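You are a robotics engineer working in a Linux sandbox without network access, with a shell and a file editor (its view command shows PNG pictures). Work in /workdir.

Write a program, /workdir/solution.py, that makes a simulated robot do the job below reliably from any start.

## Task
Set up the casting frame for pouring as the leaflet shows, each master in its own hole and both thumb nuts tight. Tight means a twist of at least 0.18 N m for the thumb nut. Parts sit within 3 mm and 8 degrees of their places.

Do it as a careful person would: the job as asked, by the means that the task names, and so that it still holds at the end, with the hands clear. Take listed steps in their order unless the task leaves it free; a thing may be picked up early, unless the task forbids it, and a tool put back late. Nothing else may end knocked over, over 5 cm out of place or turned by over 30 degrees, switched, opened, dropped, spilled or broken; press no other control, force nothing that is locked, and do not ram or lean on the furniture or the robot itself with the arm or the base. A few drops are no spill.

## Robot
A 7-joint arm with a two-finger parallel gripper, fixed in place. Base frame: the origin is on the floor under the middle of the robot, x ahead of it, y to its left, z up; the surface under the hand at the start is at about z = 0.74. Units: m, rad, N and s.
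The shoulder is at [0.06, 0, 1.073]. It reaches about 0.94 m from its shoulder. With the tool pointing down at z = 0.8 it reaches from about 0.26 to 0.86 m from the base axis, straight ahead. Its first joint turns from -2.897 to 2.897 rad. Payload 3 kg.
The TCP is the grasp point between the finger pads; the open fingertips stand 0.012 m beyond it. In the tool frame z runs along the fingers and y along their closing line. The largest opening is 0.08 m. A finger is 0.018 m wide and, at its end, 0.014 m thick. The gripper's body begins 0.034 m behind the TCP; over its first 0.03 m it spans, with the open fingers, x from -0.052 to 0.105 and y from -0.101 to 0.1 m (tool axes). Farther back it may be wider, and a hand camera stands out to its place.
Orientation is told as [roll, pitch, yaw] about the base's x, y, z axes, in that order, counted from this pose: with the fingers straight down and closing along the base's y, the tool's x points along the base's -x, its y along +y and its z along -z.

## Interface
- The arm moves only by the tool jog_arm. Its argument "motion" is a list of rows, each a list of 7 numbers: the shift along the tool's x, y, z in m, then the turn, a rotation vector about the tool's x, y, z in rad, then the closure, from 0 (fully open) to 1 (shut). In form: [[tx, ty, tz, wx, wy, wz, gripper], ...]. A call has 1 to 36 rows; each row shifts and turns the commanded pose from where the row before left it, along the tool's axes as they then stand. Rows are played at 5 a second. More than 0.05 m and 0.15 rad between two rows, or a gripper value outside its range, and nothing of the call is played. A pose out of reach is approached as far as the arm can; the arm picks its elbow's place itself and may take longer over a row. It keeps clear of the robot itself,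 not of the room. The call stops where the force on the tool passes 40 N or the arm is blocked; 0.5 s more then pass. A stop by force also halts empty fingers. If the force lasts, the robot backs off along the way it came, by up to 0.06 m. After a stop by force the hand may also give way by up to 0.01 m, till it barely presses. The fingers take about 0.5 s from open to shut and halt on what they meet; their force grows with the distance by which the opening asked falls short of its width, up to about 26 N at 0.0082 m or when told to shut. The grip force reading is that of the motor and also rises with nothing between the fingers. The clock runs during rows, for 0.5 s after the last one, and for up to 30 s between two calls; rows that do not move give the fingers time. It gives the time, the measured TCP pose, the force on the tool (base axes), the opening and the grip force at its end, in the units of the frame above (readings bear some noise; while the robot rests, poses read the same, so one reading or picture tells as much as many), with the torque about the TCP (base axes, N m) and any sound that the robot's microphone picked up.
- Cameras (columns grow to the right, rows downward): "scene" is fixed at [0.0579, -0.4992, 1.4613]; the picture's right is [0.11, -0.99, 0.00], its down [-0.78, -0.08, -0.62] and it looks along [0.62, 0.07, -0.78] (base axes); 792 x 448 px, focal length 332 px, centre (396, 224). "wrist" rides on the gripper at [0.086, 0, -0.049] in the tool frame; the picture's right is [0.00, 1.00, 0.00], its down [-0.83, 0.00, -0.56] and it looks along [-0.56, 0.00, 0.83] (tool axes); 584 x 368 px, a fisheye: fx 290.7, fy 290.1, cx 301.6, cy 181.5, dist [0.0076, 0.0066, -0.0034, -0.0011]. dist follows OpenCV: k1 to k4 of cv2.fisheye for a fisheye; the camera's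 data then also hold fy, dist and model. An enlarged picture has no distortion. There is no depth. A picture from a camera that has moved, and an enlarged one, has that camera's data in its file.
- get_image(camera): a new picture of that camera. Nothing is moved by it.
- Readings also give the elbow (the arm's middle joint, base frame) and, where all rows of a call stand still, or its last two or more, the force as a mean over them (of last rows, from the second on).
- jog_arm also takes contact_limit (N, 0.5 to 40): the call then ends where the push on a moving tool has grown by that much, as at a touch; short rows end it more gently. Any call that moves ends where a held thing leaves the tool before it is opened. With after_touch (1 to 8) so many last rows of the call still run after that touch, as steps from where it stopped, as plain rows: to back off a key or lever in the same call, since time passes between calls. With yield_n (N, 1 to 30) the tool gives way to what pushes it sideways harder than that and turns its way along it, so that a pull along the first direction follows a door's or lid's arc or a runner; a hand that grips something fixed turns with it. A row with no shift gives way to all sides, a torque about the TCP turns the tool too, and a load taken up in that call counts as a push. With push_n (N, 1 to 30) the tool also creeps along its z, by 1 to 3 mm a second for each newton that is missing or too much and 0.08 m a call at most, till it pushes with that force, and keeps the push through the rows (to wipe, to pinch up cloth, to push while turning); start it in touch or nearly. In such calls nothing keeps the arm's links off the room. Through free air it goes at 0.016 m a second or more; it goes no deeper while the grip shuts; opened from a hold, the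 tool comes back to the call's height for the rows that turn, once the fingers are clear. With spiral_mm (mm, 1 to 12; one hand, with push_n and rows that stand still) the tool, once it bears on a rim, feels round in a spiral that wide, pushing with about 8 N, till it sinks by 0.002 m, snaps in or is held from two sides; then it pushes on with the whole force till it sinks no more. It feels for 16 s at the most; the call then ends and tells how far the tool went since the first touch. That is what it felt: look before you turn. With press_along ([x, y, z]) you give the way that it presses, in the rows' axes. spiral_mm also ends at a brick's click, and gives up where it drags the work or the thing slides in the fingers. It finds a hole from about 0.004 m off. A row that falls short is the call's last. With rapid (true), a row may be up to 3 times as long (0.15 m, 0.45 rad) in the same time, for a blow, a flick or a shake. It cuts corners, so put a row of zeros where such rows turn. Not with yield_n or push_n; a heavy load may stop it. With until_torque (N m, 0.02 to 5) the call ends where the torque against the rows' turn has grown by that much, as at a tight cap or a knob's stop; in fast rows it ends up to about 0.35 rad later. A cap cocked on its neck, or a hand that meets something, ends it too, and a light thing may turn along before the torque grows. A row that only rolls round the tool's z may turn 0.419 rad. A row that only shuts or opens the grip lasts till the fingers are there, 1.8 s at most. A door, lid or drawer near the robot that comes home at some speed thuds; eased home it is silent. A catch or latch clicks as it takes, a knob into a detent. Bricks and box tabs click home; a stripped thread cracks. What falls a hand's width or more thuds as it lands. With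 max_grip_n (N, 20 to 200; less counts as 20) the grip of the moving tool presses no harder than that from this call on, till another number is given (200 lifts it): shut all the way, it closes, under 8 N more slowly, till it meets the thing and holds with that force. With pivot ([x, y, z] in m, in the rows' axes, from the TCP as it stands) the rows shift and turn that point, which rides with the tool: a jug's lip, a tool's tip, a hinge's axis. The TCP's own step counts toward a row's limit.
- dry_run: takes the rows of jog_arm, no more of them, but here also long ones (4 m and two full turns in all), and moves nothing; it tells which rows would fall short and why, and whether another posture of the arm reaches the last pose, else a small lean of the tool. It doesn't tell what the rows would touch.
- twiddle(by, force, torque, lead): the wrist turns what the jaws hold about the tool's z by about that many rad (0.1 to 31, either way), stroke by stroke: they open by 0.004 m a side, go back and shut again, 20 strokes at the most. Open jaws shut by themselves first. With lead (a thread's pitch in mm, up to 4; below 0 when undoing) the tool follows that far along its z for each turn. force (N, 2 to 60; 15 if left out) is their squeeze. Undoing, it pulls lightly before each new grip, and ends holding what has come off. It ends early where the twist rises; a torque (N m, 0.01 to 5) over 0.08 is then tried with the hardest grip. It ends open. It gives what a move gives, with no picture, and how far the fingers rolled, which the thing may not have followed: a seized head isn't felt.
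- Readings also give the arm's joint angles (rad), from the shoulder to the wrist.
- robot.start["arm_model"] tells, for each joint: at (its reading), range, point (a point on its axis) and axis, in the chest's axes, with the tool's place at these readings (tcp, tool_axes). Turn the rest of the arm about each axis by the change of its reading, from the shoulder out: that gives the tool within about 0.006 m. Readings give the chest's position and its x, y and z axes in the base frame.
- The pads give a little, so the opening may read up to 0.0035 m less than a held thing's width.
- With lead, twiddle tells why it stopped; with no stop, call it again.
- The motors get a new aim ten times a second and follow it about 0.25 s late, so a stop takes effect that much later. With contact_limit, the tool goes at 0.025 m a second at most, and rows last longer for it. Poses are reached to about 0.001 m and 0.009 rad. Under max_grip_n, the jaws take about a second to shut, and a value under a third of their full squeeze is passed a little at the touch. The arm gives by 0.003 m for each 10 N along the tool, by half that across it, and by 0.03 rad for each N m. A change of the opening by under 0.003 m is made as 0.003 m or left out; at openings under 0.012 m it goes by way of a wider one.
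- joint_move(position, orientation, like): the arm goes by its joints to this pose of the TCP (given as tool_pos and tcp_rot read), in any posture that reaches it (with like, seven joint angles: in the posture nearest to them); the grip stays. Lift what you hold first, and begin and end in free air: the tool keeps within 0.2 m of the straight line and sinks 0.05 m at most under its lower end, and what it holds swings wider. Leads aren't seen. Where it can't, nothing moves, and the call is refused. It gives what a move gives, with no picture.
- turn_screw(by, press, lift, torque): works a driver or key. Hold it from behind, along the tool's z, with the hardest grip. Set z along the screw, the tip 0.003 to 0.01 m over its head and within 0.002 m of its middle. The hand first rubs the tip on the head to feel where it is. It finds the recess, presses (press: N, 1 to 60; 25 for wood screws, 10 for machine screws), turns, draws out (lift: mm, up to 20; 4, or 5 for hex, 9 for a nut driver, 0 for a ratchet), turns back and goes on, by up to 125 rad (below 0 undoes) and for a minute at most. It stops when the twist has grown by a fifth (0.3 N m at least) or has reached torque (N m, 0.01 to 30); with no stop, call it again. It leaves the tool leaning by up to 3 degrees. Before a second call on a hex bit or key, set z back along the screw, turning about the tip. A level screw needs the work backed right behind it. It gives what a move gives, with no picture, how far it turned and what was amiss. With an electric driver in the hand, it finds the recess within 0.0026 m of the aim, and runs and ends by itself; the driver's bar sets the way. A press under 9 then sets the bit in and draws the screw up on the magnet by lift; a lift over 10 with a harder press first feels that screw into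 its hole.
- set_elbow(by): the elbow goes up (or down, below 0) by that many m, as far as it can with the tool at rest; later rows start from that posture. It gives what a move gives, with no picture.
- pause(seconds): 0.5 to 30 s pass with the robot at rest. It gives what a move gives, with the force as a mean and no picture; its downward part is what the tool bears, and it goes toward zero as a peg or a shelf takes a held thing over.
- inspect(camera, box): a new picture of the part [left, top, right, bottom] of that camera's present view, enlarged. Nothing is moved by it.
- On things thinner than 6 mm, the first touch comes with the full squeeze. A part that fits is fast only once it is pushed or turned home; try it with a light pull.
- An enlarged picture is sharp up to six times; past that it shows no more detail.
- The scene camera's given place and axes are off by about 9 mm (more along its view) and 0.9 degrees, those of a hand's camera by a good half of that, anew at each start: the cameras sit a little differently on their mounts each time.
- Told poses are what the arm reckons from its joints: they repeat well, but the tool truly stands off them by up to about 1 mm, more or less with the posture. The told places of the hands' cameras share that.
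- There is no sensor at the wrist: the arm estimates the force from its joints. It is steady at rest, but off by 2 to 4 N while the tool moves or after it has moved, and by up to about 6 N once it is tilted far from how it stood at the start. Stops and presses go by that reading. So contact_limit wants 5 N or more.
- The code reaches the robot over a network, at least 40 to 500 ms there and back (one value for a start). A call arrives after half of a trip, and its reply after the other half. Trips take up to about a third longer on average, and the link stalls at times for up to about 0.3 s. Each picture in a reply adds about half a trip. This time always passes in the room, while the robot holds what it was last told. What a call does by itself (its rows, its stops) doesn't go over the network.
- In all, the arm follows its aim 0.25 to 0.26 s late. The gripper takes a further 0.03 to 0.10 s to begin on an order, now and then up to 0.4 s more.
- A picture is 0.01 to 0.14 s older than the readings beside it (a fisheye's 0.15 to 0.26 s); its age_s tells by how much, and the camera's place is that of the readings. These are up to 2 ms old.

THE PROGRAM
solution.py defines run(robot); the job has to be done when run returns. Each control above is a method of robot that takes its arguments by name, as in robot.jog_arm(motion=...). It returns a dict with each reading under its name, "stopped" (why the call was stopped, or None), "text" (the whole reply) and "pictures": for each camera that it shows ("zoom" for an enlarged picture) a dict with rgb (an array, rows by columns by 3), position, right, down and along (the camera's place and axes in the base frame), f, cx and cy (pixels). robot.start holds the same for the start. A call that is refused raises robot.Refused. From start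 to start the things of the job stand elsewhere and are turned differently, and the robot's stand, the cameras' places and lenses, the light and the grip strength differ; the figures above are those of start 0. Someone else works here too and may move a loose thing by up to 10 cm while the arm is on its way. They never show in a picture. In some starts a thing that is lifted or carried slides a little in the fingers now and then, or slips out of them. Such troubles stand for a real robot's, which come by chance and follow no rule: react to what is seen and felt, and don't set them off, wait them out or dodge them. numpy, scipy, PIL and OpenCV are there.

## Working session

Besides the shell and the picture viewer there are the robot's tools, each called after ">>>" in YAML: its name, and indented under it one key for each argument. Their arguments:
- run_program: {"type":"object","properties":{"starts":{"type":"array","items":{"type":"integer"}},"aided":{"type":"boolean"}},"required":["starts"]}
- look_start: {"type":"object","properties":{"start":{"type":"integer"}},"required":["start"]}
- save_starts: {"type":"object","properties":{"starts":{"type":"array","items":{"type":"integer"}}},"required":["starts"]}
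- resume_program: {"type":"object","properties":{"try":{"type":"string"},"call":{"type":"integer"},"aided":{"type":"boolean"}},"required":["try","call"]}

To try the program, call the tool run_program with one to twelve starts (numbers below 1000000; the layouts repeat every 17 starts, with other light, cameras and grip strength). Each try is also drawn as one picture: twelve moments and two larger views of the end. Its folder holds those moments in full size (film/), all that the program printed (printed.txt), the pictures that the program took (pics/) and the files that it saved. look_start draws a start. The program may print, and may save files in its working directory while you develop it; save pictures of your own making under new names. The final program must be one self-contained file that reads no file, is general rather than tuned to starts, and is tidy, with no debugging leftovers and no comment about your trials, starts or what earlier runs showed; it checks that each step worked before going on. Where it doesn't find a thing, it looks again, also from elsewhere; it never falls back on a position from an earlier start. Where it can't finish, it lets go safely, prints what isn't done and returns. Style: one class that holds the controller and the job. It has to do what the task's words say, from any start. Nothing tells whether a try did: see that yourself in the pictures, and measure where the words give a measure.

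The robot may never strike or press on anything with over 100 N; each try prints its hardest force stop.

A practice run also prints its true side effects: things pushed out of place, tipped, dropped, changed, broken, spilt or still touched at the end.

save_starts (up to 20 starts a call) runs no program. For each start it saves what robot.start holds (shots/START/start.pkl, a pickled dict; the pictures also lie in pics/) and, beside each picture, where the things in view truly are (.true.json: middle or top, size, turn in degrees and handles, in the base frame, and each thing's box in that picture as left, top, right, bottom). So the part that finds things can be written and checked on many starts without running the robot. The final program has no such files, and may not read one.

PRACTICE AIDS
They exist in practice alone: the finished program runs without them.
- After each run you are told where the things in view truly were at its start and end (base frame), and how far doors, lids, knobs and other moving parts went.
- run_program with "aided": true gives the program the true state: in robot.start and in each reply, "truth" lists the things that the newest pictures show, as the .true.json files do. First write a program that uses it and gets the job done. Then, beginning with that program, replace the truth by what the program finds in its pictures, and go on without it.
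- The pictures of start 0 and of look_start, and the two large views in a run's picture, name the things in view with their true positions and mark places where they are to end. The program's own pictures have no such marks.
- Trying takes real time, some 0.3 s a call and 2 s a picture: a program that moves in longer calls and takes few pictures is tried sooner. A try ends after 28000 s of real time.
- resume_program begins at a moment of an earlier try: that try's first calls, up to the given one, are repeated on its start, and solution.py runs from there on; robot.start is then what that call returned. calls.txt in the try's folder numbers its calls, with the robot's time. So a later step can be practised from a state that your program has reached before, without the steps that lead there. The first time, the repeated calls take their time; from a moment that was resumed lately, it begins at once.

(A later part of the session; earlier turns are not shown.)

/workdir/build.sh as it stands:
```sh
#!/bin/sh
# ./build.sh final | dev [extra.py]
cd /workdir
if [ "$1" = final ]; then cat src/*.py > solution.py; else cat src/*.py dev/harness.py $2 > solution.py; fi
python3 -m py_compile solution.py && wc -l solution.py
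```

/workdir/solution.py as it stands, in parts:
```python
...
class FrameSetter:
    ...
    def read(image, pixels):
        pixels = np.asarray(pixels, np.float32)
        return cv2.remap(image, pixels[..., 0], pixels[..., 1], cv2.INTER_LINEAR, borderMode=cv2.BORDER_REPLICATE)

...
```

>>> run_program:
  starts: [1075,1076,1077,1078,1079,1080,1081,1082,1083,1084]

```text
start 1075: the program ran to its end; ended at 2072 s after 1085 calls; force stops 0; side effects: none; picture: runs/040_start1075/film.png
truly, at the start (base frame, m): casting plate middle [0.703, 0.005, 0.794], turned 91.0 degrees; locating cone middle [0.513, 0.01, 0.754], turned -103.0 degrees; owl master middle [0.725, -0.317, 0.77], turned -79.0 degrees; cat master middle [0.844, -0.442, 0.768], turned -147.0 degrees; rabbit master middle [0.845, -0.093, 0.767], turned 64.0 degrees; penguin master middle [0.548, -0.329, 0.767], turned 179.0 degrees; mushroom master middle [0.841, -0.385, 0.765], turned 111.0 degrees; pawn master middle [0.566, -0.187, 0.769], turned -65.0 degrees; locating cone middle [0.715, -0.166, 0.754], turned -148.0 degrees; long wall middle [0.615, 0.26, 0.782], turned -98.0 degrees; short wall middle [0.52, 0.274, 0.782], turned -98.0 degrees; long wall middle [0.662, 0.254, 0.782], turned -98.0 degrees; short wall middle [0.567, 0.267, 0.782], turned -98.0 degrees; clamp bar middle [0.802, -0.29, 0.746], turned 67.0 degrees; thumb nut middle [0.563, -0.113, 0.747], turned 20.0 degrees; thumb nut middle [0.814, -0.031, 0.747], turned -32.0 degrees
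truly, at the end (base frame, m): casting plate middle [0.701, 0.006, 0.794], turned 91.0 degrees; locating cone middle [0.68, 0.06, 0.764], turned -12.0 degrees; owl master middle [0.722, -0.012, 0.779], turned 89.0 degrees; cat master middle [0.719, 0.026, 0.777], turned 93.0 degrees; penguin master middle [0.681, -0.048, 0.777], turned 91.0 degrees; mushroom master middle [0.681, -0.011, 0.774], turned 92.0 degrees; pawn master middle [0.681, 0.024, 0.779], turned 2.0 degrees; locating cone middle [0.721, -0.048, 0.764], turned -105.0 degrees; long wall middle [0.746, 0.006, 0.785], turned -89.0 degrees; short wall middle [0.7, 0.085, 0.785], turned -179.0 degrees; long wall middle [0.656, 0.005, 0.785], turned -89.0 degrees; short wall middle [0.702, -0.073, 0.785], turned -179.0 degrees; clamp bar middle [0.701, 0.006, 0.827], turned 91.0 degrees; thumb nut middle [0.7, 0.112, 0.84], turned 75.0 degrees; thumb nut middle [0.702, -0.1, 0.84], turned 110.0 degrees; wall holder middle [0.591, 0.264, 0.75], turned -98.0 degrees
Trying again: the hand has no room with the cat as it is held.
The casting frame is set up.

start 1076: the program ran to its end; ended at 1746 s after 854 calls; force stops 0; side effects: none; picture: runs/040_start1076/film.png
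truly, at the start (base frame, m): casting plate middle [0.662, 0.012, 0.794], turned -90.0 degrees; locating cone middle [0.808, -0.177, 0.754], turned -7.0 degrees; owl master middle [0.711, -0.381, 0.77], turned -104.0 degrees; cat master middle [0.82, 0.038, 0.768], turned 178.0 degrees; rabbit master middle [0.754, -0.172, 0.767], turned 79.0 degrees; penguin master middle [0.521, -0.36, 0.767], turned -77.0 degrees; mushroom master middle [0.522, 0.008, 0.765], turned -35.0 degrees; pawn master middle [0.516, -0.064, 0.769], turned -99.0 degrees; locating cone middle [0.698, -0.251, 0.754], turned -103.0 degrees; long wall middle [0.659, 0.33, 0.782], turned -103.0 degrees; short wall middle [0.566, 0.351, 0.782], turned -103.0 degrees; long wall middle [0.706, 0.319, 0.782], turned -103.0 degrees; short wall middle [0.612, 0.34, 0.782], turned -103.0 degrees; clamp bar middle [0.434, -0.218, 0.746], turned 52.0 degrees; thumb nut middle [0.776, 0.149, 0.747], turned 65.0 degrees; thumb nut middle [0.552, 0.109, 0.747], turned -62.0 degrees
truly, at the end (base frame, m): casting plate middle [0.66, 0.013, 0.794], turned -90.0 degrees; locating cone middle [0.64, 0.067, 0.764], turned 3.0 degrees; owl master middle [0.639, 0.031, 0.779], turned -89.0 degrees; cat master middle [0.641, -0.007, 0.777], turned -91.0 degrees; rabbit master middle [0.642, -0.041, 0.776], turned -90.0 degrees; penguin master middle [0.68, 0.067, 0.777], turned -90.0 degrees; mushroom master middle [0.68, 0.03, 0.774], turned -90.0 degrees; pawn master middle [0.68, -0.005, 0.779], turned -57.0 degrees; long wall middle [0.615, 0.013, 0.785], turned -90.0 degrees; short wall middle [0.66, -0.066, 0.785], turned -180.0 degrees; long wall middle [0.704, 0.013, 0.785], turned -90.0 degrees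; short wall middle [0.66, 0.092, 0.785], turned -180.0 degrees; clamp bar middle [0.66, 0.013, 0.827], turned 90.0 degrees; thumb nut middle [0.66, -0.093, 0.84], turned 47.0 degrees; thumb nut middle [0.659, 0.119, 0.84], turned -82.0 degrees; casting frame leaflet middle [0.958, 0.071, 0.873], turned -88.0 degrees
The casting frame is set up.

start 1077: the program ran to its end; ended at 2044 s after 853 calls; force stops 0; side effects: none; picture: runs/040_start1077/film.png
truly, at the start (base frame, m): casting plate middle [0.667, -0.075, 0.794], turned -91.0 degrees; locating cone middle [0.809, -0.138, 0.754], turned -47.0 degrees; owl master middle [0.488, -0.304, 0.77], turned -96.0 degrees; cat master middle [0.617, -0.531, 0.768], turned -154.0 degrees; rabbit master middle [0.491, -0.464, 0.767], turned 81.0 degrees; penguin master middle [0.541, -0.536, 0.767], turned 146.0 degrees; mushroom master middle [0.711, -0.448, 0.765], turned -164.0 degrees; pawn master middle [0.808, -0.025, 0.769], turned -141.0 degrees; locating cone middle [0.775, -0.471, 0.754], turned 102.0 degrees; long wall middle [0.686, 0.246, 0.782], turned -67.0 degrees; short wall middle [0.597, 0.208, 0.782], turned -67.0 degrees; long wall middle [0.73, 0.265, 0.782], turned -67.0 degrees; short wall middle [0.641, 0.227, 0.782], turned -67.0 degrees; clamp bar middle [0.801, -0.391, 0.746], turned -80.0 degrees; thumb nut middle [0.549, -0.121, 0.747], turned -2.0 degrees; thumb nut middle [0.506, -0.021, 0.747], turned 4.0 degrees
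truly, at the end (base frame, m): casting plate middle [0.664, -0.074, 0.794], turned -90.0 degrees; owl master middle [0.643, -0.056, 0.779], turned -91.0 degrees; cat master middle [0.645, -0.094, 0.777], turned -90.0 degrees; rabbit master middle [0.646, -0.128, 0.776], turned -91.0 degrees; penguin master middle [0.685, -0.02, 0.777], turned -90.0 degrees; mushroom master middle [0.684, -0.057, 0.774], turned -90.0 degrees; pawn master middle [0.684, -0.092, 0.779], turned -98.0 degrees; locating cone middle [0.644, -0.02, 0.764], turned 132.0 degrees; long wall middle [0.619, -0.073, 0.785], turned -90.0 degrees; short wall middle [0.663, -0.153, 0.785], turned 180.0 degrees; long wall middle [0.709, -0.074, 0.785], turned -90.0 degrees; short wall middle [0.664, 0.005, 0.785], turned 180.0 degrees; clamp bar middle [0.664, -0.075, 0.827], turned -90.0 degrees; thumb nut middle [0.663, -0.18, 0.84], turned -30.0 degrees; thumb nut middle [0.665, 0.032, 0.84], turned -42.0 degrees; casting frame leaflet middle [0.961, -0.095, 0.873], turned -88.0 degrees
Trying again: the thumb nut has been moved.
The casting frame is set up.

start 1078: the program ran to its end; ended at 1976 s after 874 calls; force stops 0; side effects: none; picture: runs/040_start1078/film.png
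truly, at the start (base frame, m): casting plate middle [0.656, -0.209, 0.794], turned -94.0 degrees; locating cone middle [0.449, -0.32, 0.754], turned 143.0 degrees; owl master middle [0.437, -0.472, 0.77], turned -94.0 degrees; cat master middle [0.468, -0.194, 0.768], turned -139.0 degrees; rabbit master middle [0.808, -0.281, 0.767], turned -177.0 degrees; penguin master middle [0.721, -0.371, 0.767], turned -4.0 degrees; mushroom master middle [0.668, -0.6, 0.752], turned -73.0 degrees; pawn master middle [0.799, -0.13, 0.769], turned -44.0 degrees; locating cone middle [0.805, -0.383, 0.754], turned 156.0 degrees; long wall middle [0.689, 0.101, 0.782], turned -125.0 degrees; short wall middle [0.61, 0.157, 0.782], turned -125.0 degrees; long wall middle [0.728, 0.073, 0.782], turned -125.0 degrees; short wall middle [0.649, 0.129, 0.782], turned -125.0 degrees; clamp bar middle [0.734, -0.531, 0.746], turned -105.0 degrees; thumb nut middle [0.803, -0.214, 0.747], turned 35.0 degrees; thumb nut middle [0.532, -0.242, 0.747], turned -161.0 degrees
truly, at the end (base frame, m): casting plate middle [0.648, -0.201, 0.794], turned -94.0 degrees; locating cone middle [0.664, -0.257, 0.764], turned -173.0 degrees; owl master middle [0.629, -0.182, 0.779], turned -95.0 degrees; cat master middle [0.628, -0.22, 0.777], turned -96.0 degrees; rabbit master middle [0.626, -0.254, 0.776], turned -95.0 degrees; penguin master middle [0.673, -0.149, 0.777], turned -94.0 degrees; mushroom master middle [0.67, -0.186, 0.774], turned -93.0 degrees; pawn master middle [0.667, -0.221, 0.779], turned 6.0 degrees; locating cone middle [0.632, -0.146, 0.764], turned -163.0 degrees; long wall middle [0.603, -0.198, 0.785], turned 86.0 degrees; short wall middle [0.642, -0.28, 0.785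], turned 176.0 degrees; long wall middle [0.693, -0.204, 0.785], turned -94.0 degrees; short wall middle [0.654, -0.122, 0.785], turned 176.0 degrees; clamp bar middle [0.648, -0.202, 0.827], turned -94.0 degrees; thumb nut middle [0.64, -0.307, 0.84], turned -140.0 degrees; thumb nut middle [0.656, -0.096, 0.84], turned -177.0 degrees
The casting frame is set up.

start 1079: the program ran to its end; ended at 1762 s after 867 calls; force stops 0; side effects: none; picture: runs/040_start1079/film.png
truly, at the start (base frame, m): casting plate middle [0.532, 0.5, 0.794], turned -42.0 degrees; locating cone middle [0.73, 0.479, 0.754], turned 5.0 degrees; owl master middle [0.913, 0.214, 0.77], turned -169.0 degrees; cat master middle [0.483, 0.373, 0.768], turned 2.0 degrees; rabbit master middle [0.598, 0.212, 0.749], turned -4.0 degrees; penguin master middle [0.443, 0.214, 0.767], turned 160.0 degrees; mushroom master middle [0.508, 0.123, 0.765], turned -82.0 degrees; pawn master middle [0.439, 0.328, 0.769], turned 47.0 degrees; locating cone middle [0.615, 0.065, 0.754], turned 122.0 degrees; long wall middle [0.283, 0.628, 0.782], turned -77.0 degrees; short wall middle [0.19, 0.606, 0.782], turned -77.0 degrees; long wall middle [0.33, 0.639, 0.782], turned -77.0 degrees; short wall middle [0.236, 0.617, 0.782], turned -77.0 degrees; clamp bar middle [0.761, 0.357, 0.746], turned -56.0 degrees; thumb nut middle [0.665, 0.555, 0.747], turned -135.0 degrees; thumb nut middle [0.338, 0.422, 0.747], turned 28.0 degrees
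truly, at the end (base frame, m): casting plate middle [0.528, 0.499, 0.794], turned -43.0 degrees; locating cone middle [0.475, 0.521, 0.764], turned 20.0 degrees; owl master middle [0.5, 0.496, 0.779], turned -43.0 degrees; cat master middle [0.53, 0.471, 0.777], turned -46.0 degrees; rabbit master middle [0.556, 0.449, 0.776], turned -44.0 degrees; penguin master middle [0.502, 0.551, 0.777], turned -42.0 degrees; mushroom master middle [0.529, 0.525, 0.774], turned -42.0 degrees; pawn master middle [0.555, 0.501, 0.779], turned 91.0 degrees; locating cone middle [0.581, 0.477, 0.764], turned 179.0 degrees; long wall middle [0.558, 0.532, 0.785], turned -43.0 degrees; short wall middle [0.586, 0.445, 0.785], turned -133.0 degrees; long wall middle [0.497, 0.466, 0.785], turned -43.0 degrees; short wall middle [0.47, 0.553, 0.785], turned -133.0 degrees; clamp bar middle [0.528, 0.499, 0.827], turned -43.0 degrees; thumb nut middle [0.45, 0.571, 0.84], turned 63.0 degrees; thumb nut middle [0.606, 0.427, 0.84], turned -62.0 degrees
The casting frame is set up.

start 1080: the program ran to its end; ended at 2062 s after 1082 calls; force stops 0; side effects: none; picture: runs/040_start1080/film.png
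truly, at the start (base frame, m): casting plate middle [0.7, -0.129, 0.794], turned -86.0 degrees; locating cone middle [0.371, -0.398, 0.754], turned 177.0 degrees; owl master middle [0.874, -0.356, 0.77], turned -133.0 degrees; cat master middle [0.415, -0.207, 0.768], turned -53.0 degrees; rabbit master middle [0.558, -0.064, 0.767], turned 92.0 degrees; penguin master middle [0.761, -0.45, 0.767], turned -136.0 degrees; mushroom master middle [0.584, -0.165, 0.765], turned -4.0 degrees; pawn master middle [0.525, -0.009, 0.769], turned 142.0 degrees; locating cone middle [0.391, -0.296, 0.754], turned -155.0 degrees; long wall middle [0.739, 0.192, 0.782], turned -81.0 degrees; short wall middle [0.644, 0.177, 0.782], turned -81.0 degrees; long wall middle [0.786, 0.199, 0.782], turned -81.0 degrees; short wall middle [0.691, 0.185, 0.782], turned -81.0 degrees; clamp bar middle [0.715, -0.425, 0.746], turned -90.0 degrees; thumb nut middle [0.533, -0.246, 0.747], turned -13.0 degrees; thumb nut middle [0.472, -0.073, 0.747], turned -71.0 degrees
truly, at the end (base frame, m): casting plate middle [0.698, -0.127, 0.794], turned -86.0 degrees; locating cone middle [0.674, -0.074, 0.764], turned -123.0 degrees; owl master middle [0.676, -0.11, 0.779], turned -85.0 degrees; cat master middle [0.681, -0.148, 0.777], turned -86.0 degrees; rabbit master middle [0.685, -0.182, 0.776], turned -85.0 degrees; penguin master middle [0.714, -0.071, 0.777], turned -84.0 degrees; mushroom master middle [0.717, -0.108, 0.774], turned -85.0 degrees; pawn master middle [0.72, -0.143, 0.779], turned -166.0 degrees; locating cone middle [0.722, -0.179, 0.764], turned -69.0 degrees; long wall middle [0.743, -0.123, 0.785], turned -86.0 degrees; short wall middle [0.704, -0.205, 0.785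], turned -176.0 degrees; long wall middle [0.653, -0.13, 0.785], turned 94.0 degrees; short wall middle [0.692, -0.048, 0.785], turned -176.0 degrees; clamp bar middle [0.699, -0.127, 0.827], turned 95.0 degrees; thumb nut middle [0.69, -0.021, 0.84], turned -26.0 degrees; thumb nut middle [0.706, -0.232, 0.84], turned -170.0 degrees
Trying again: the mushroom has been moved.
Trying again: the clamp bar slipped out of the fingers.
Trying again: the thumb nut slipped out of the fingers.
The casting frame is set up.

start 1081: the program ran to its end; ended at 2160 s after 933 calls; force stops 0; side effects: none; picture: runs/040_start1081/film.png
truly, at the start (base frame, m): casting plate middle [0.66, 0.015, 0.794], turned -90.0 degrees; locating cone middle [0.771, -0.011, 0.754], turned 167.0 degrees; owl master middle [0.472, -0.331, 0.77], turned 154.0 degrees; cat master middle [0.797, -0.376, 0.768], turned -157.0 degrees; rabbit master middle [0.663, -0.385, 0.767], turned -173.0 degrees; penguin master middle [0.413, -0.107, 0.767], turned 104.0 degrees; mushroom master middle [0.71, -0.185, 0.765], turned 97.0 degrees; pawn master middle [0.557, 0.133, 0.769], turned -100.0 degrees; locating cone middle [0.455, -0.062, 0.754], turned -78.0 degrees; long wall middle [0.551, 0.304, 0.782], turned -89.0 degrees; short wall middle [0.455, 0.303, 0.782], turned -89.0 degrees; long wall middle [0.599, 0.304, 0.782], turned -89.0 degrees; short wall middle [0.503, 0.303, 0.782], turned -89.0 degrees; clamp bar middle [0.824, -0.295, 0.746], turned -168.0 degrees; thumb nut middle [0.513, 0.045, 0.747], turned -144.0 degrees; thumb nut middle [0.403, 0.047, 0.747], turned -72.0 degrees
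truly, at the end (base frame, m): casting plate middle [0.658, 0.015, 0.794], turned -91.0 degrees; locating cone middle [0.639, 0.069, 0.764], turned 160.0 degrees; owl master middle [0.638, 0.033, 0.779], turned -90.0 degrees; cat master middle [0.639, -0.004, 0.777], turned -90.0 degrees; rabbit master middle [0.64, -0.039, 0.776], turned -90.0 degrees; penguin master middle [0.679, 0.069, 0.777], turned -90.0 degrees; mushroom master middle [0.679, 0.032, 0.774], turned -88.0 degrees; pawn master middle [0.678, -0.003, 0.779], turned -72.0 degrees; long wall middle [0.613, 0.016, 0.785], turned -90.0 degrees; short wall middle [0.658, 0.094, 0.785], turned 179.0 degrees; long wall middle [0.703, 0.015, 0.785], turned -90.0 degrees; short wall middle [0.657, -0.064, 0.785], turned 179.0 degrees; clamp bar middle [0.658, 0.015, 0.827], turned -90.0 degrees; thumb nut middle [0.659, 0.121, 0.84], turned -179.0 degrees; thumb nut middle [0.657, -0.091, 0.84], turned -162.0 degrees; casting frame leaflet middle [0.897, 0.048, 0.873], turned -90.0 degrees
Trying again: the thumb nut has been moved.
The casting frame is set up.

start 1082: the program ran to its end; ended at 2304 s after 1068 calls; force stops 0; side effects: none; picture: runs/040_start1082/film.png
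truly, at the start (base frame, m): casting plate middle [0.65, 0.17, 0.794], turned -93.0 degrees; locating cone middle [0.59, -0.261, 0.754], turned -68.0 degrees; owl master middle [0.503, -0.068, 0.77], turned 154.0 degrees; cat master middle [0.478, -0.134, 0.768], turned 126.0 degrees; rabbit master middle [0.796, -0.067, 0.767], turned 166.0 degrees; penguin master middle [0.812, 0.19, 0.767], turned -168.0 degrees; mushroom master middle [0.84, -0.002, 0.765], turned -6.0 degrees; pawn master middle [0.372, 0.048, 0.769], turned 99.0 degrees; locating cone middle [0.753, 0.034, 0.754], turned 174.0 degrees; long wall middle [0.683, 0.446, 0.782], turned -89.0 degrees; short wall middle [0.587, 0.444, 0.782], turned -89.0 degrees; long wall middle [0.731, 0.447, 0.782], turned -89.0 degrees; short wall middle [0.635, 0.445, 0.782], turned -89.0 degrees; clamp bar middle [0.741, -0.143, 0.746], turned 91.0 degrees; thumb nut middle [0.496, 0.018, 0.747], turned -69.0 degrees; thumb nut middle [0.449, 0.274, 0.747], turned 123.0 degrees
truly, at the end (base frame, m): casting plate middle [0.648, 0.17, 0.794], turned -92.0 degrees; locating cone middle [0.666, 0.116, 0.764], turned -29.0 degrees; owl master middle [0.628, 0.189, 0.779], turned -94.0 degrees; cat master middle [0.628, 0.151, 0.777], turned -93.0 degrees; rabbit master middle [0.628, 0.117, 0.776], turned -95.0 degrees; penguin master middle [0.671, 0.223, 0.777], turned -92.0 degrees; mushroom master middle [0.669, 0.187, 0.774], turned -92.0 degrees; pawn master middle [0.667, 0.152, 0.779], turned 110.0 degrees; locating cone middle [0.63, 0.225, 0.764], turned -178.0 degrees; long wall middle [0.603, 0.173, 0.785], turned -92.0 degrees; short wall middle [0.651, 0.25, 0.785], turned 178.0 degrees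; long wall middle [0.693, 0.169, 0.785], turned 88.0 degrees; short wall middle [0.644, 0.092, 0.785], turned 178.0 degrees; clamp bar middle [0.648, 0.171, 0.827], turned 88.0 degrees; thumb nut middle [0.653, 0.276, 0.84], turned -88.0 degrees; thumb nut middle [0.643, 0.065, 0.84], turned 48.0 degrees
Trying again: the owl slipped out of the fingers.
Trying again: the owl slipped out of the fingers.
Trying again: the hand has no room with the owl as it is held.
Trying again: the cat is not between the fingers as it should be.
The casting frame is set up.

start 1083: the program ran to its end; ended at 2038 s after 904 calls; force stops 0; side effects: none; picture: runs/040_start1083/film.png
truly, at the start (base frame, m): casting plate middle [0.646, -0.008, 0.794], turned -82.0 degrees; locating cone middle [0.531, -0.169, 0.754], turned 23.0 degrees; owl master middle [0.443, -0.327, 0.77], turned 7.0 degrees; cat master middle [0.822, -0.237, 0.768], turned -14.0 degrees; rabbit master middle [0.753, -0.292, 0.767], turned -142.0 degrees; penguin master middle [0.499, -0.079, 0.767], turned 81.0 degrees; mushroom master middle [0.468, -0.25, 0.765], turned -37.0 degrees; pawn master middle [0.451, -0.377, 0.769], turned 140.0 degrees; locating cone middle [0.826, -0.073, 0.754], turned -94.0 degrees; long wall middle [0.623, 0.287, 0.782], turned -58.0 degrees; short wall middle [0.542, 0.236, 0.782], turned -58.0 degrees; long wall middle [0.663, 0.313, 0.782], turned -58.0 degrees; short wall middle [0.582, 0.262, 0.782], turned -58.0 degrees; clamp bar middle [0.847, -0.33, 0.746], turned -6.0 degrees; thumb nut middle [0.817, 0.06, 0.747], turned 153.0 degrees; thumb nut middle [0.711, -0.207, 0.747], turned 69.0 degrees
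truly, at the end (base frame, m): casting plate middle [0.643, -0.005, 0.794], turned -82.0 degrees; locating cone middle [0.67, -0.056, 0.764], turned 69.0 degrees; owl master middle [0.62, 0.009, 0.779], turned -82.0 degrees; cat master middle [0.627, -0.028, 0.777], turned -80.0 degrees; rabbit master middle [0.633, -0.061, 0.776], turned -81.0 degrees; penguin master middle [0.656, 0.051, 0.777], turned -82.0 degrees; mushroom master middle [0.66, 0.014, 0.774], turned -80.0 degrees; pawn master middle [0.665, -0.021, 0.779], turned -129.0 degrees; locating cone middle [0.616, 0.045, 0.764], turned -73.0 degrees; long wall middle [0.687, 0.001, 0.785], turned -82.0 degrees; short wall middle [0.632, 0.073, 0.785], turned -172.0 degrees; long wall middle [0.598, -0.011, 0.785], turned -82.0 degrees; short wall middle [0.654, -0.083, 0.785], turned -172.0 degrees; clamp bar middle [0.643, -0.006, 0.827], turned 98.0 degrees; thumb nut middle [0.628, 0.1, 0.84], turned 130.0 degrees; thumb nut middle [0.657, -0.11, 0.84], turned -86.0 degrees
Trying again: the thumb nut slipped out of the fingers.
The casting frame is set up.

start 1084: the program ran to its end; ended at 1874 s after 890 calls; force stops 0; side effects: none; picture: runs/040_start1084/film.png
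truly, at the start (base frame, m): casting plate middle [0.676, -0.02, 0.794], turned 1.0 degrees; locating cone middle [0.417, -0.141, 0.754], turned -150.0 degrees; owl master middle [0.476, -0.336, 0.77], turned -102.0 degrees; cat master middle [0.606, -0.159, 0.768], turned 109.0 degrees; rabbit master middle [0.691, -0.141, 0.767], turned -4.0 degrees; penguin master middle [0.5, -0.225, 0.767], turned -172.0 degrees; mushroom master middle [0.775, -0.15, 0.765], turned -152.0 degrees; pawn master middle [0.509, -0.007, 0.769], turned 36.0 degrees; locating cone middle [0.694, -0.184, 0.754], turned 125.0 degrees; long wall middle [0.712, 0.268, 0.782], turned -94.0 degrees; short wall middle [0.616, 0.274, 0.782], turned -94.0 degrees; long wall middle [0.76, 0.265, 0.782], turned -94.0 degrees; short wall middle [0.664, 0.271, 0.782], turned -94.0 degrees; clamp bar middle [0.805, -0.389, 0.746], turned 49.0 degrees; thumb nut middle [0.525, -0.149, 0.747], turned 13.0 degrees; thumb nut middle [0.777, -0.218, 0.747], turned -70.0 degrees
truly, at the end (base frame, m): casting plate middle [0.673, -0.018, 0.794], turned 1.0 degrees; locating cone middle [0.619, -0.039, 0.764], turned 122.0 degrees; owl master middle [0.656, -0.039, 0.779], turned 2.0 degrees; cat master middle [0.694, -0.036, 0.777], turned 3.0 degrees; rabbit master middle [0.727, -0.034, 0.776], turned 1.0 degrees; penguin master middle [0.619, 0.002, 0.777], turned 1.0 degrees; mushroom master middle [0.656, 0.002, 0.774], turned 2.0 degrees; pawn master middle [0.691, 0.003, 0.779], turned 24.0 degrees; locating cone middle [0.727, 0.003, 0.764], turned -156.0 degrees; long wall middle [0.672, 0.027, 0.785], turned -179.0 degrees; short wall middle [0.752, -0.017, 0.785], turned -89.0 degrees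; long wall middle [0.674, -0.063, 0.785], turned -179.0 degrees; short wall middle [0.594, -0.019, 0.785], turned -89.0 degrees; clamp bar middle [0.673, -0.018, 0.827], turned 1.0 degrees; thumb nut middle [0.567, -0.02, 0.84], turned -27.0 degrees; thumb nut middle [0.779, -0.016, 0.84], turned -90.0 degrees
The casting frame is set up.
```

```bash
cd /workdir && for r in 1075 1082 1080; do echo "== $r"; cut -c1-170 runs/040_start$r/log.txt | grep "=====\|SETBACK\|is_home False\|plan_parking\|rake\|spot_parts\|review \[.*[a-z]" | grep -v "===== review" | awk '/move 0/{hold=$0; n=0; next} /move 1/&&hold!=""{hold=""; next} {if(hold!=""){print hold; hold=""} print}' | head -42; done
```

```text
== 1075
  82.1 #48  spot_parts v11 missing [] tilted []
 301.3 #180  is_home False [0.7 2.5 0.5 y-2.1 t1.3]
 337.7 #206  ===== mushroom move 2 1 real 442
 529.1 #326  ===== rabbit move 0 5 real 602
 542.4 #332  plan_parking rabbit at [-0.   2.2 32.3] pitch 0 w 15.8 goal [420.0 -370.0 740.4 y60.0 t0.0]
 583.0 #353  ===== rabbit move 1 5 real 638
 635.9 #385  ===== rabbit move 2 5 real 680
 712.4 #429  ===== cat move 0 7 real 743
 726.7 #435  plan_parking cat at [ 3.3 -9.  52.7] pitch 45 w 13.1 goal [512.0 -506.0 740.4 y-150.0 t0.0]
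 751.7 #447  SETBACK in set_down the hand has no room with the cat as it is held
 754.6 #448  plan_parking cat at [  3.1 -10.5  52.1] pitch 46 w 14.6 goal [512.0 -506.0 740.4 y-90.0 t0.0]
 811.1 #485  spot_parts v133 missing [] tilted []
 830.0 #491  ===== cat move 1 7 real 829
 888.2 #523  ===== cat move 2 7 real 877
 967.9 #573  is_home False [-1.8 -1.0 0.1 y0.1 t0.2]
1008.7 #599  ===== long wall move 2 8 real 1006
1244.6 #735  ===== clamp bar move 0 12 real 1284
1257.3 #741  plan_parking clamp bar None
1278.0 #750  rake [826.9 -301.2 757.0 y-23.3 t12.0] pull [-43.2  18.6   0. ] force [-1.5, -0.3, -0.9]
1316.1 #778  spot_parts v224 missing [] tilted []
1332.2 #784  ===== clamp bar move 1 12 real 1356
1385.8 #816  ===== clamp bar move 2 12 real 1416
1562.2 #935  ===== tighten_nuts
2067.9 #1082  ===== stand_clear
== 1082
  89.3 #48  spot_parts v11 missing ['pawn'] tilted []
 146.8 #68  spot_parts v11 missing [] tilted []
 578.1 #296  ===== owl move 0 6 real 611
 609.0 #313  SETBACK in travel the owl slipped out of the fingers
 650.8 #341  spot_parts v104 missing [] tilted ['owl[480.6 -80.4 749.3 y-152.7 t89.6]', 'thumb nut[449.2 269.4 743.3 y2.7 t25.3]']
 673.9 #347  ===== owl move 1 6 real 685
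 685.8 #353  plan_parking owl at [ 1.6 -7.2 11. ] pitch 90 w 19.8 goal [423.8 -281.1 750.0 y-107.7 t89.3]
 712.8 #364  SETBACK in travel the owl slipped out of the fingers
 755.0 #392  spot_parts v124 missing [] tilted ['owl[538.1 -154.8 753.8 y-129.7 t94.1]', 'cat[471.3 -176.3 749.9 y93.0 t89.9]', 'thumb nut[449.3 269.1 743.4 y-11.4 t25.1]
 778.0 #398  ===== owl move 2 6 real 768
 790.0 #404  plan_parking owl at [ 4.4  4.5 54.4] pitch 83 w 19.7 goal [480.0 -314.0 739.8 y30.0 t0.0]
 820.2 #417  SETBACK in set_down the hand has no room with the owl as it is held
 823.4 #418  plan_parking owl at [ 7.6  4.3 55.6] pitch 88 w 19.0 goal [482.1 -304.2 740.9 y44.4 t12.0]
 887.1 #456  spot_parts v145 missing [] tilted ['cat[471.5 -176.0 752.1 y108.1 t95.1]', 'thumb nut[448.5 277.2 759.1 y3.2 t154.4]']
 909.3 #462  ===== owl move 3 6 real 865
 981.5 #502  ===== owl move 4 6 real 933
 994.1 #508  ===== cat move 0 7 real 942
1007.7 #514  plan_parking cat at [ 8.7 -5.1 53.3] pitch 83 w 12.0 goal [620.0 -346.0 739.8 y75.0 t0.0]
1026.3 #524  SETBACK in pick the cat is not between the fingers as it should be
1071.4 #552  spot_parts v178 missing [] tilted ['cat[490.5 -173.9 750.9 y-124.6 t95.6]', 'thumb nut[449.0 269.7 742.8 y-5.3 t22.1]']
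1105.5 #558  ===== cat move 1 7 real 1041
1118.3 #564  plan_parking cat at [ 8.7 -1.9 53.2] pitch 83 w 11.9 goal [480.0 -318.0 739.8 y75.0 t0.0]
1162.8 #584  ===== cat move 2 7 real 1084
1224.5 #616  ===== cat move 3 7 real 1140
1777.1 #918  ===== tighten_nuts
2299.3 #1065  ===== stand_clear
== 1080
  77.9 #48  spot_parts v11 missing [] tilted ['thumb nut[471.8 -70.9 741.8 y12.0 t20.6]']
 165.2 #86  ===== mushroom move 0 1 real 259
 180.0 #95  SETBACK in pick the mushroom has been moved
 215.0 #123  spot_parts v39 missing [] tilted ['mushroom[530.2 -130.6 748.8 y-58.5 t84.8]']
 241.8 #129  ===== mushroom move 1 1 real 335
 250.9 #135  plan_parking mushroom at [ 1.1  8.6 48.1] pitch 83 w 25.9 goal [488.0 234.0 739.6 y-30.0 t0.0]
 286.5 #156  ===== mushroom move 2 1 real 367
 337.5 #188  ===== mushroom move 3 1 real 407
 346.6 #194  ===== penguin move 0 2 real 415
 358.4 #200  plan_parking penguin at [-0.2 -0.3 30. ] pitch 12 w 30.4 goal [432.0 -546.0 739.6 y-135.0 t0.0]
 395.1 #221  ===== penguin move 1 2 real 449
 448.1 #253  ===== penguin move 2 2 real 492
1041.7 #623  ===== clamp bar move 0 12 real 1054
1068.2 #639  SETBACK in pick the clamp bar slipped out of the fingers
1106.0 #667  spot_parts v199 missing [] tilted []
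1124.0 #673  ===== clamp bar move 1 12 real 1126
1177.9 #705  ===== clamp bar move 2 12 real 1195
1251.5 #755  ===== thumb nut move 0 14 real 1270
1277.6 #772  SETBACK in travel the thumb nut slipped out of the fingers
1312.8 #800  spot_parts v244 missing [] tilted ['thumb nut[458.1 -35.6 753.6 y-6.3 t180.0]']
1328.9 #806  ===== thumb nut move 1 14 real 1338
1338.8 #812  plan_parking thumb nut at [ 0.2  0.  -1.3] pitch 179 w 30.0 goal [508.0 -190.0 753.6 y180.0 t179.8]
1382.3 #833  ===== thumb nut move 2 14 real 1388
1392.5 #839  plan_parking thumb nut at [-3.3  0.  -2.2] pitch 132 w 30.0 goal [419.1 -414.9 756.5 y-135.0 t98.5]
1437.7 #861  ===== thumb nut move 3 14 real 1440
1448.6 #867  plan_parking thumb nut at [ 1.1  4.9 19.9] pitch 34 w 29.9 goal [404.0 -554.0 739.6 y45.0 t0.0]
1491.0 #888  ===== thumb nut move 4 14 real 1485
1539.1 #920  ===== thumb nut move 5 14 real 1535
1557.7 #932  ===== tighten_nuts
2058.9 #1079  ===== stand_clear
```

```bash
cd /workdir && cp -r src bak/c14_3 && ./build.sh final && python3 - <<'E'
import ast,re,collections,tokenize,io
src=open('solution.py').read(); t=ast.parse(src)
words=collections.Counter(tok.string for tok in tokenize.generate_tokens(io.StringIO(src).readline) if tok.type==tokenize.NAME)
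defs=[n.name for n in ast.walk(t) if isinstance(n,(ast.FunctionDef,ast.ClassDef))]
tops=[x.id for n in t.body if isinstance(n,ast.Assign) for tg in n.targets for x in ast.walk(tg) if isinstance(x,ast.Name)]
imps=[a.asname or a.name for n in t.body if isinstance(n,(ast.Import,ast.ImportFrom)) for a in n.names]
print('unused',[d for d in defs+tops+imps if words[d]<2])
for f in ast.walk(t):
    if isinstance(f,ast.FunctionDef):
        st={x.id for x in ast.walk(f) if isinstance(x,ast.Name) and isinstance(x.ctx,ast.Store)}|{a.arg for a in f.args.args}
        ld={x.id for x in ast.walk(f) if isinstance(x,ast.Name) and isinstance(x.ctx,ast.Load)}
        if st-ld-{'_'}: print(f.name,st-ld-{'_'})
print('long',[i+1 for i,l in enumerate(src.split('\n')) if len(l)>140])
print([l for l in src.split('\n') if re.search(r'open\(|pickle|truth|debug|TODO|trial|earlier run|\bstart \d|import os|import time',l)])
print([l.strip() for l in src.split('\n') if 'print(' in l])
E
grep -n "#" solution.py | cut -c1-170
```

```text
2008 solution.py
unused ['__init__']
edge_poses {'total'}
long []
[]
['print("The casting frame is set up.")', 'print(f"Trying again: {trouble}.")', 'print(f"Stopped, since {reason}. Not done: {\', \'.join(left) or \'the last check\'}.")']
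211:# To the pads, the penguin with its flippers, feet and tail is one lump that tapers from the flippers up.
215:# The leaflet's steps: each part's x, y, z and turn on the plate, whose FRONT label lies towards -y.
231:# The hand's points with the fingers shut, and the way each moves as they open.
247:# The survey's map of the table.
273:# Ranges of hue (degrees), saturation, and brightness as a share of the table's.
283:# Each sweep over the table: its turn away from the plate, its width, and the distances and leans of its two rings of views.
285:# Each view of the plate for measuring the camera's mount: its swing round the base, the side it looks from, and its lean.
288:# The hand's leans (degrees) in the plane of its pads that are tried for a grasp.
291:GRIP = 26  # N
292:WALL_LOAD = 7  # N, more than a wall weighs, with the error of the reading
293:TIGHT = 0.27  # N m, with a margin over the 0.18 that is asked for
294:LEAD = 1.25 * MM  # of the studs' thread
295:NUT_OPENING, RAKE = 48 * MM, 60 * MM  # the fingers' openings round a nut and for raking
296:RELEASE = 7 * MM  # how much wider than a part the fingers open to let it go
297:PRESS, SWIVEL = 3 * MM, np.radians(12)  # for drawing a leaning part upright on the table
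298:SLOT_PLAY, SLOT_LEAN = 1.7 * MM, np.radians(2.5)  # how far a long wall may be off lengthwise, and lean, for the short walls to go in
301:# How far over its seat a part first meets the frame, how far over it it may be let go, the push (N) that it may get,
302:# and the stride in which it feels lengthwise for its entry. A small slide of a wall or the bar in the fingers may go unseen.
305:# Where to try next when a part is stopped at its entry: in strides along the tool's level x, and in mm along its y.
307:# How far (mm, degrees) the plate may be off, along and about its axes: when it is known to rest on the table, and before.
309:# How far (mm, degrees) a part may sit off its grasp, along and about the tool's axes.
311:# The searches for a part that has slid: how far (mm) below its grasp each starts, its spreads, and its coarse passes by colour.
347:    # ---- The arm
414:    # ---- Pictures
564:    # ---- Fitting shapes to pictures
770:    # ---- The plate
855:    # ---- Finding things
1139:    # ---- Planning grasps
1495:    # ---- Moving
1570:    # ---- Handling
1804:    # ---- The job
```

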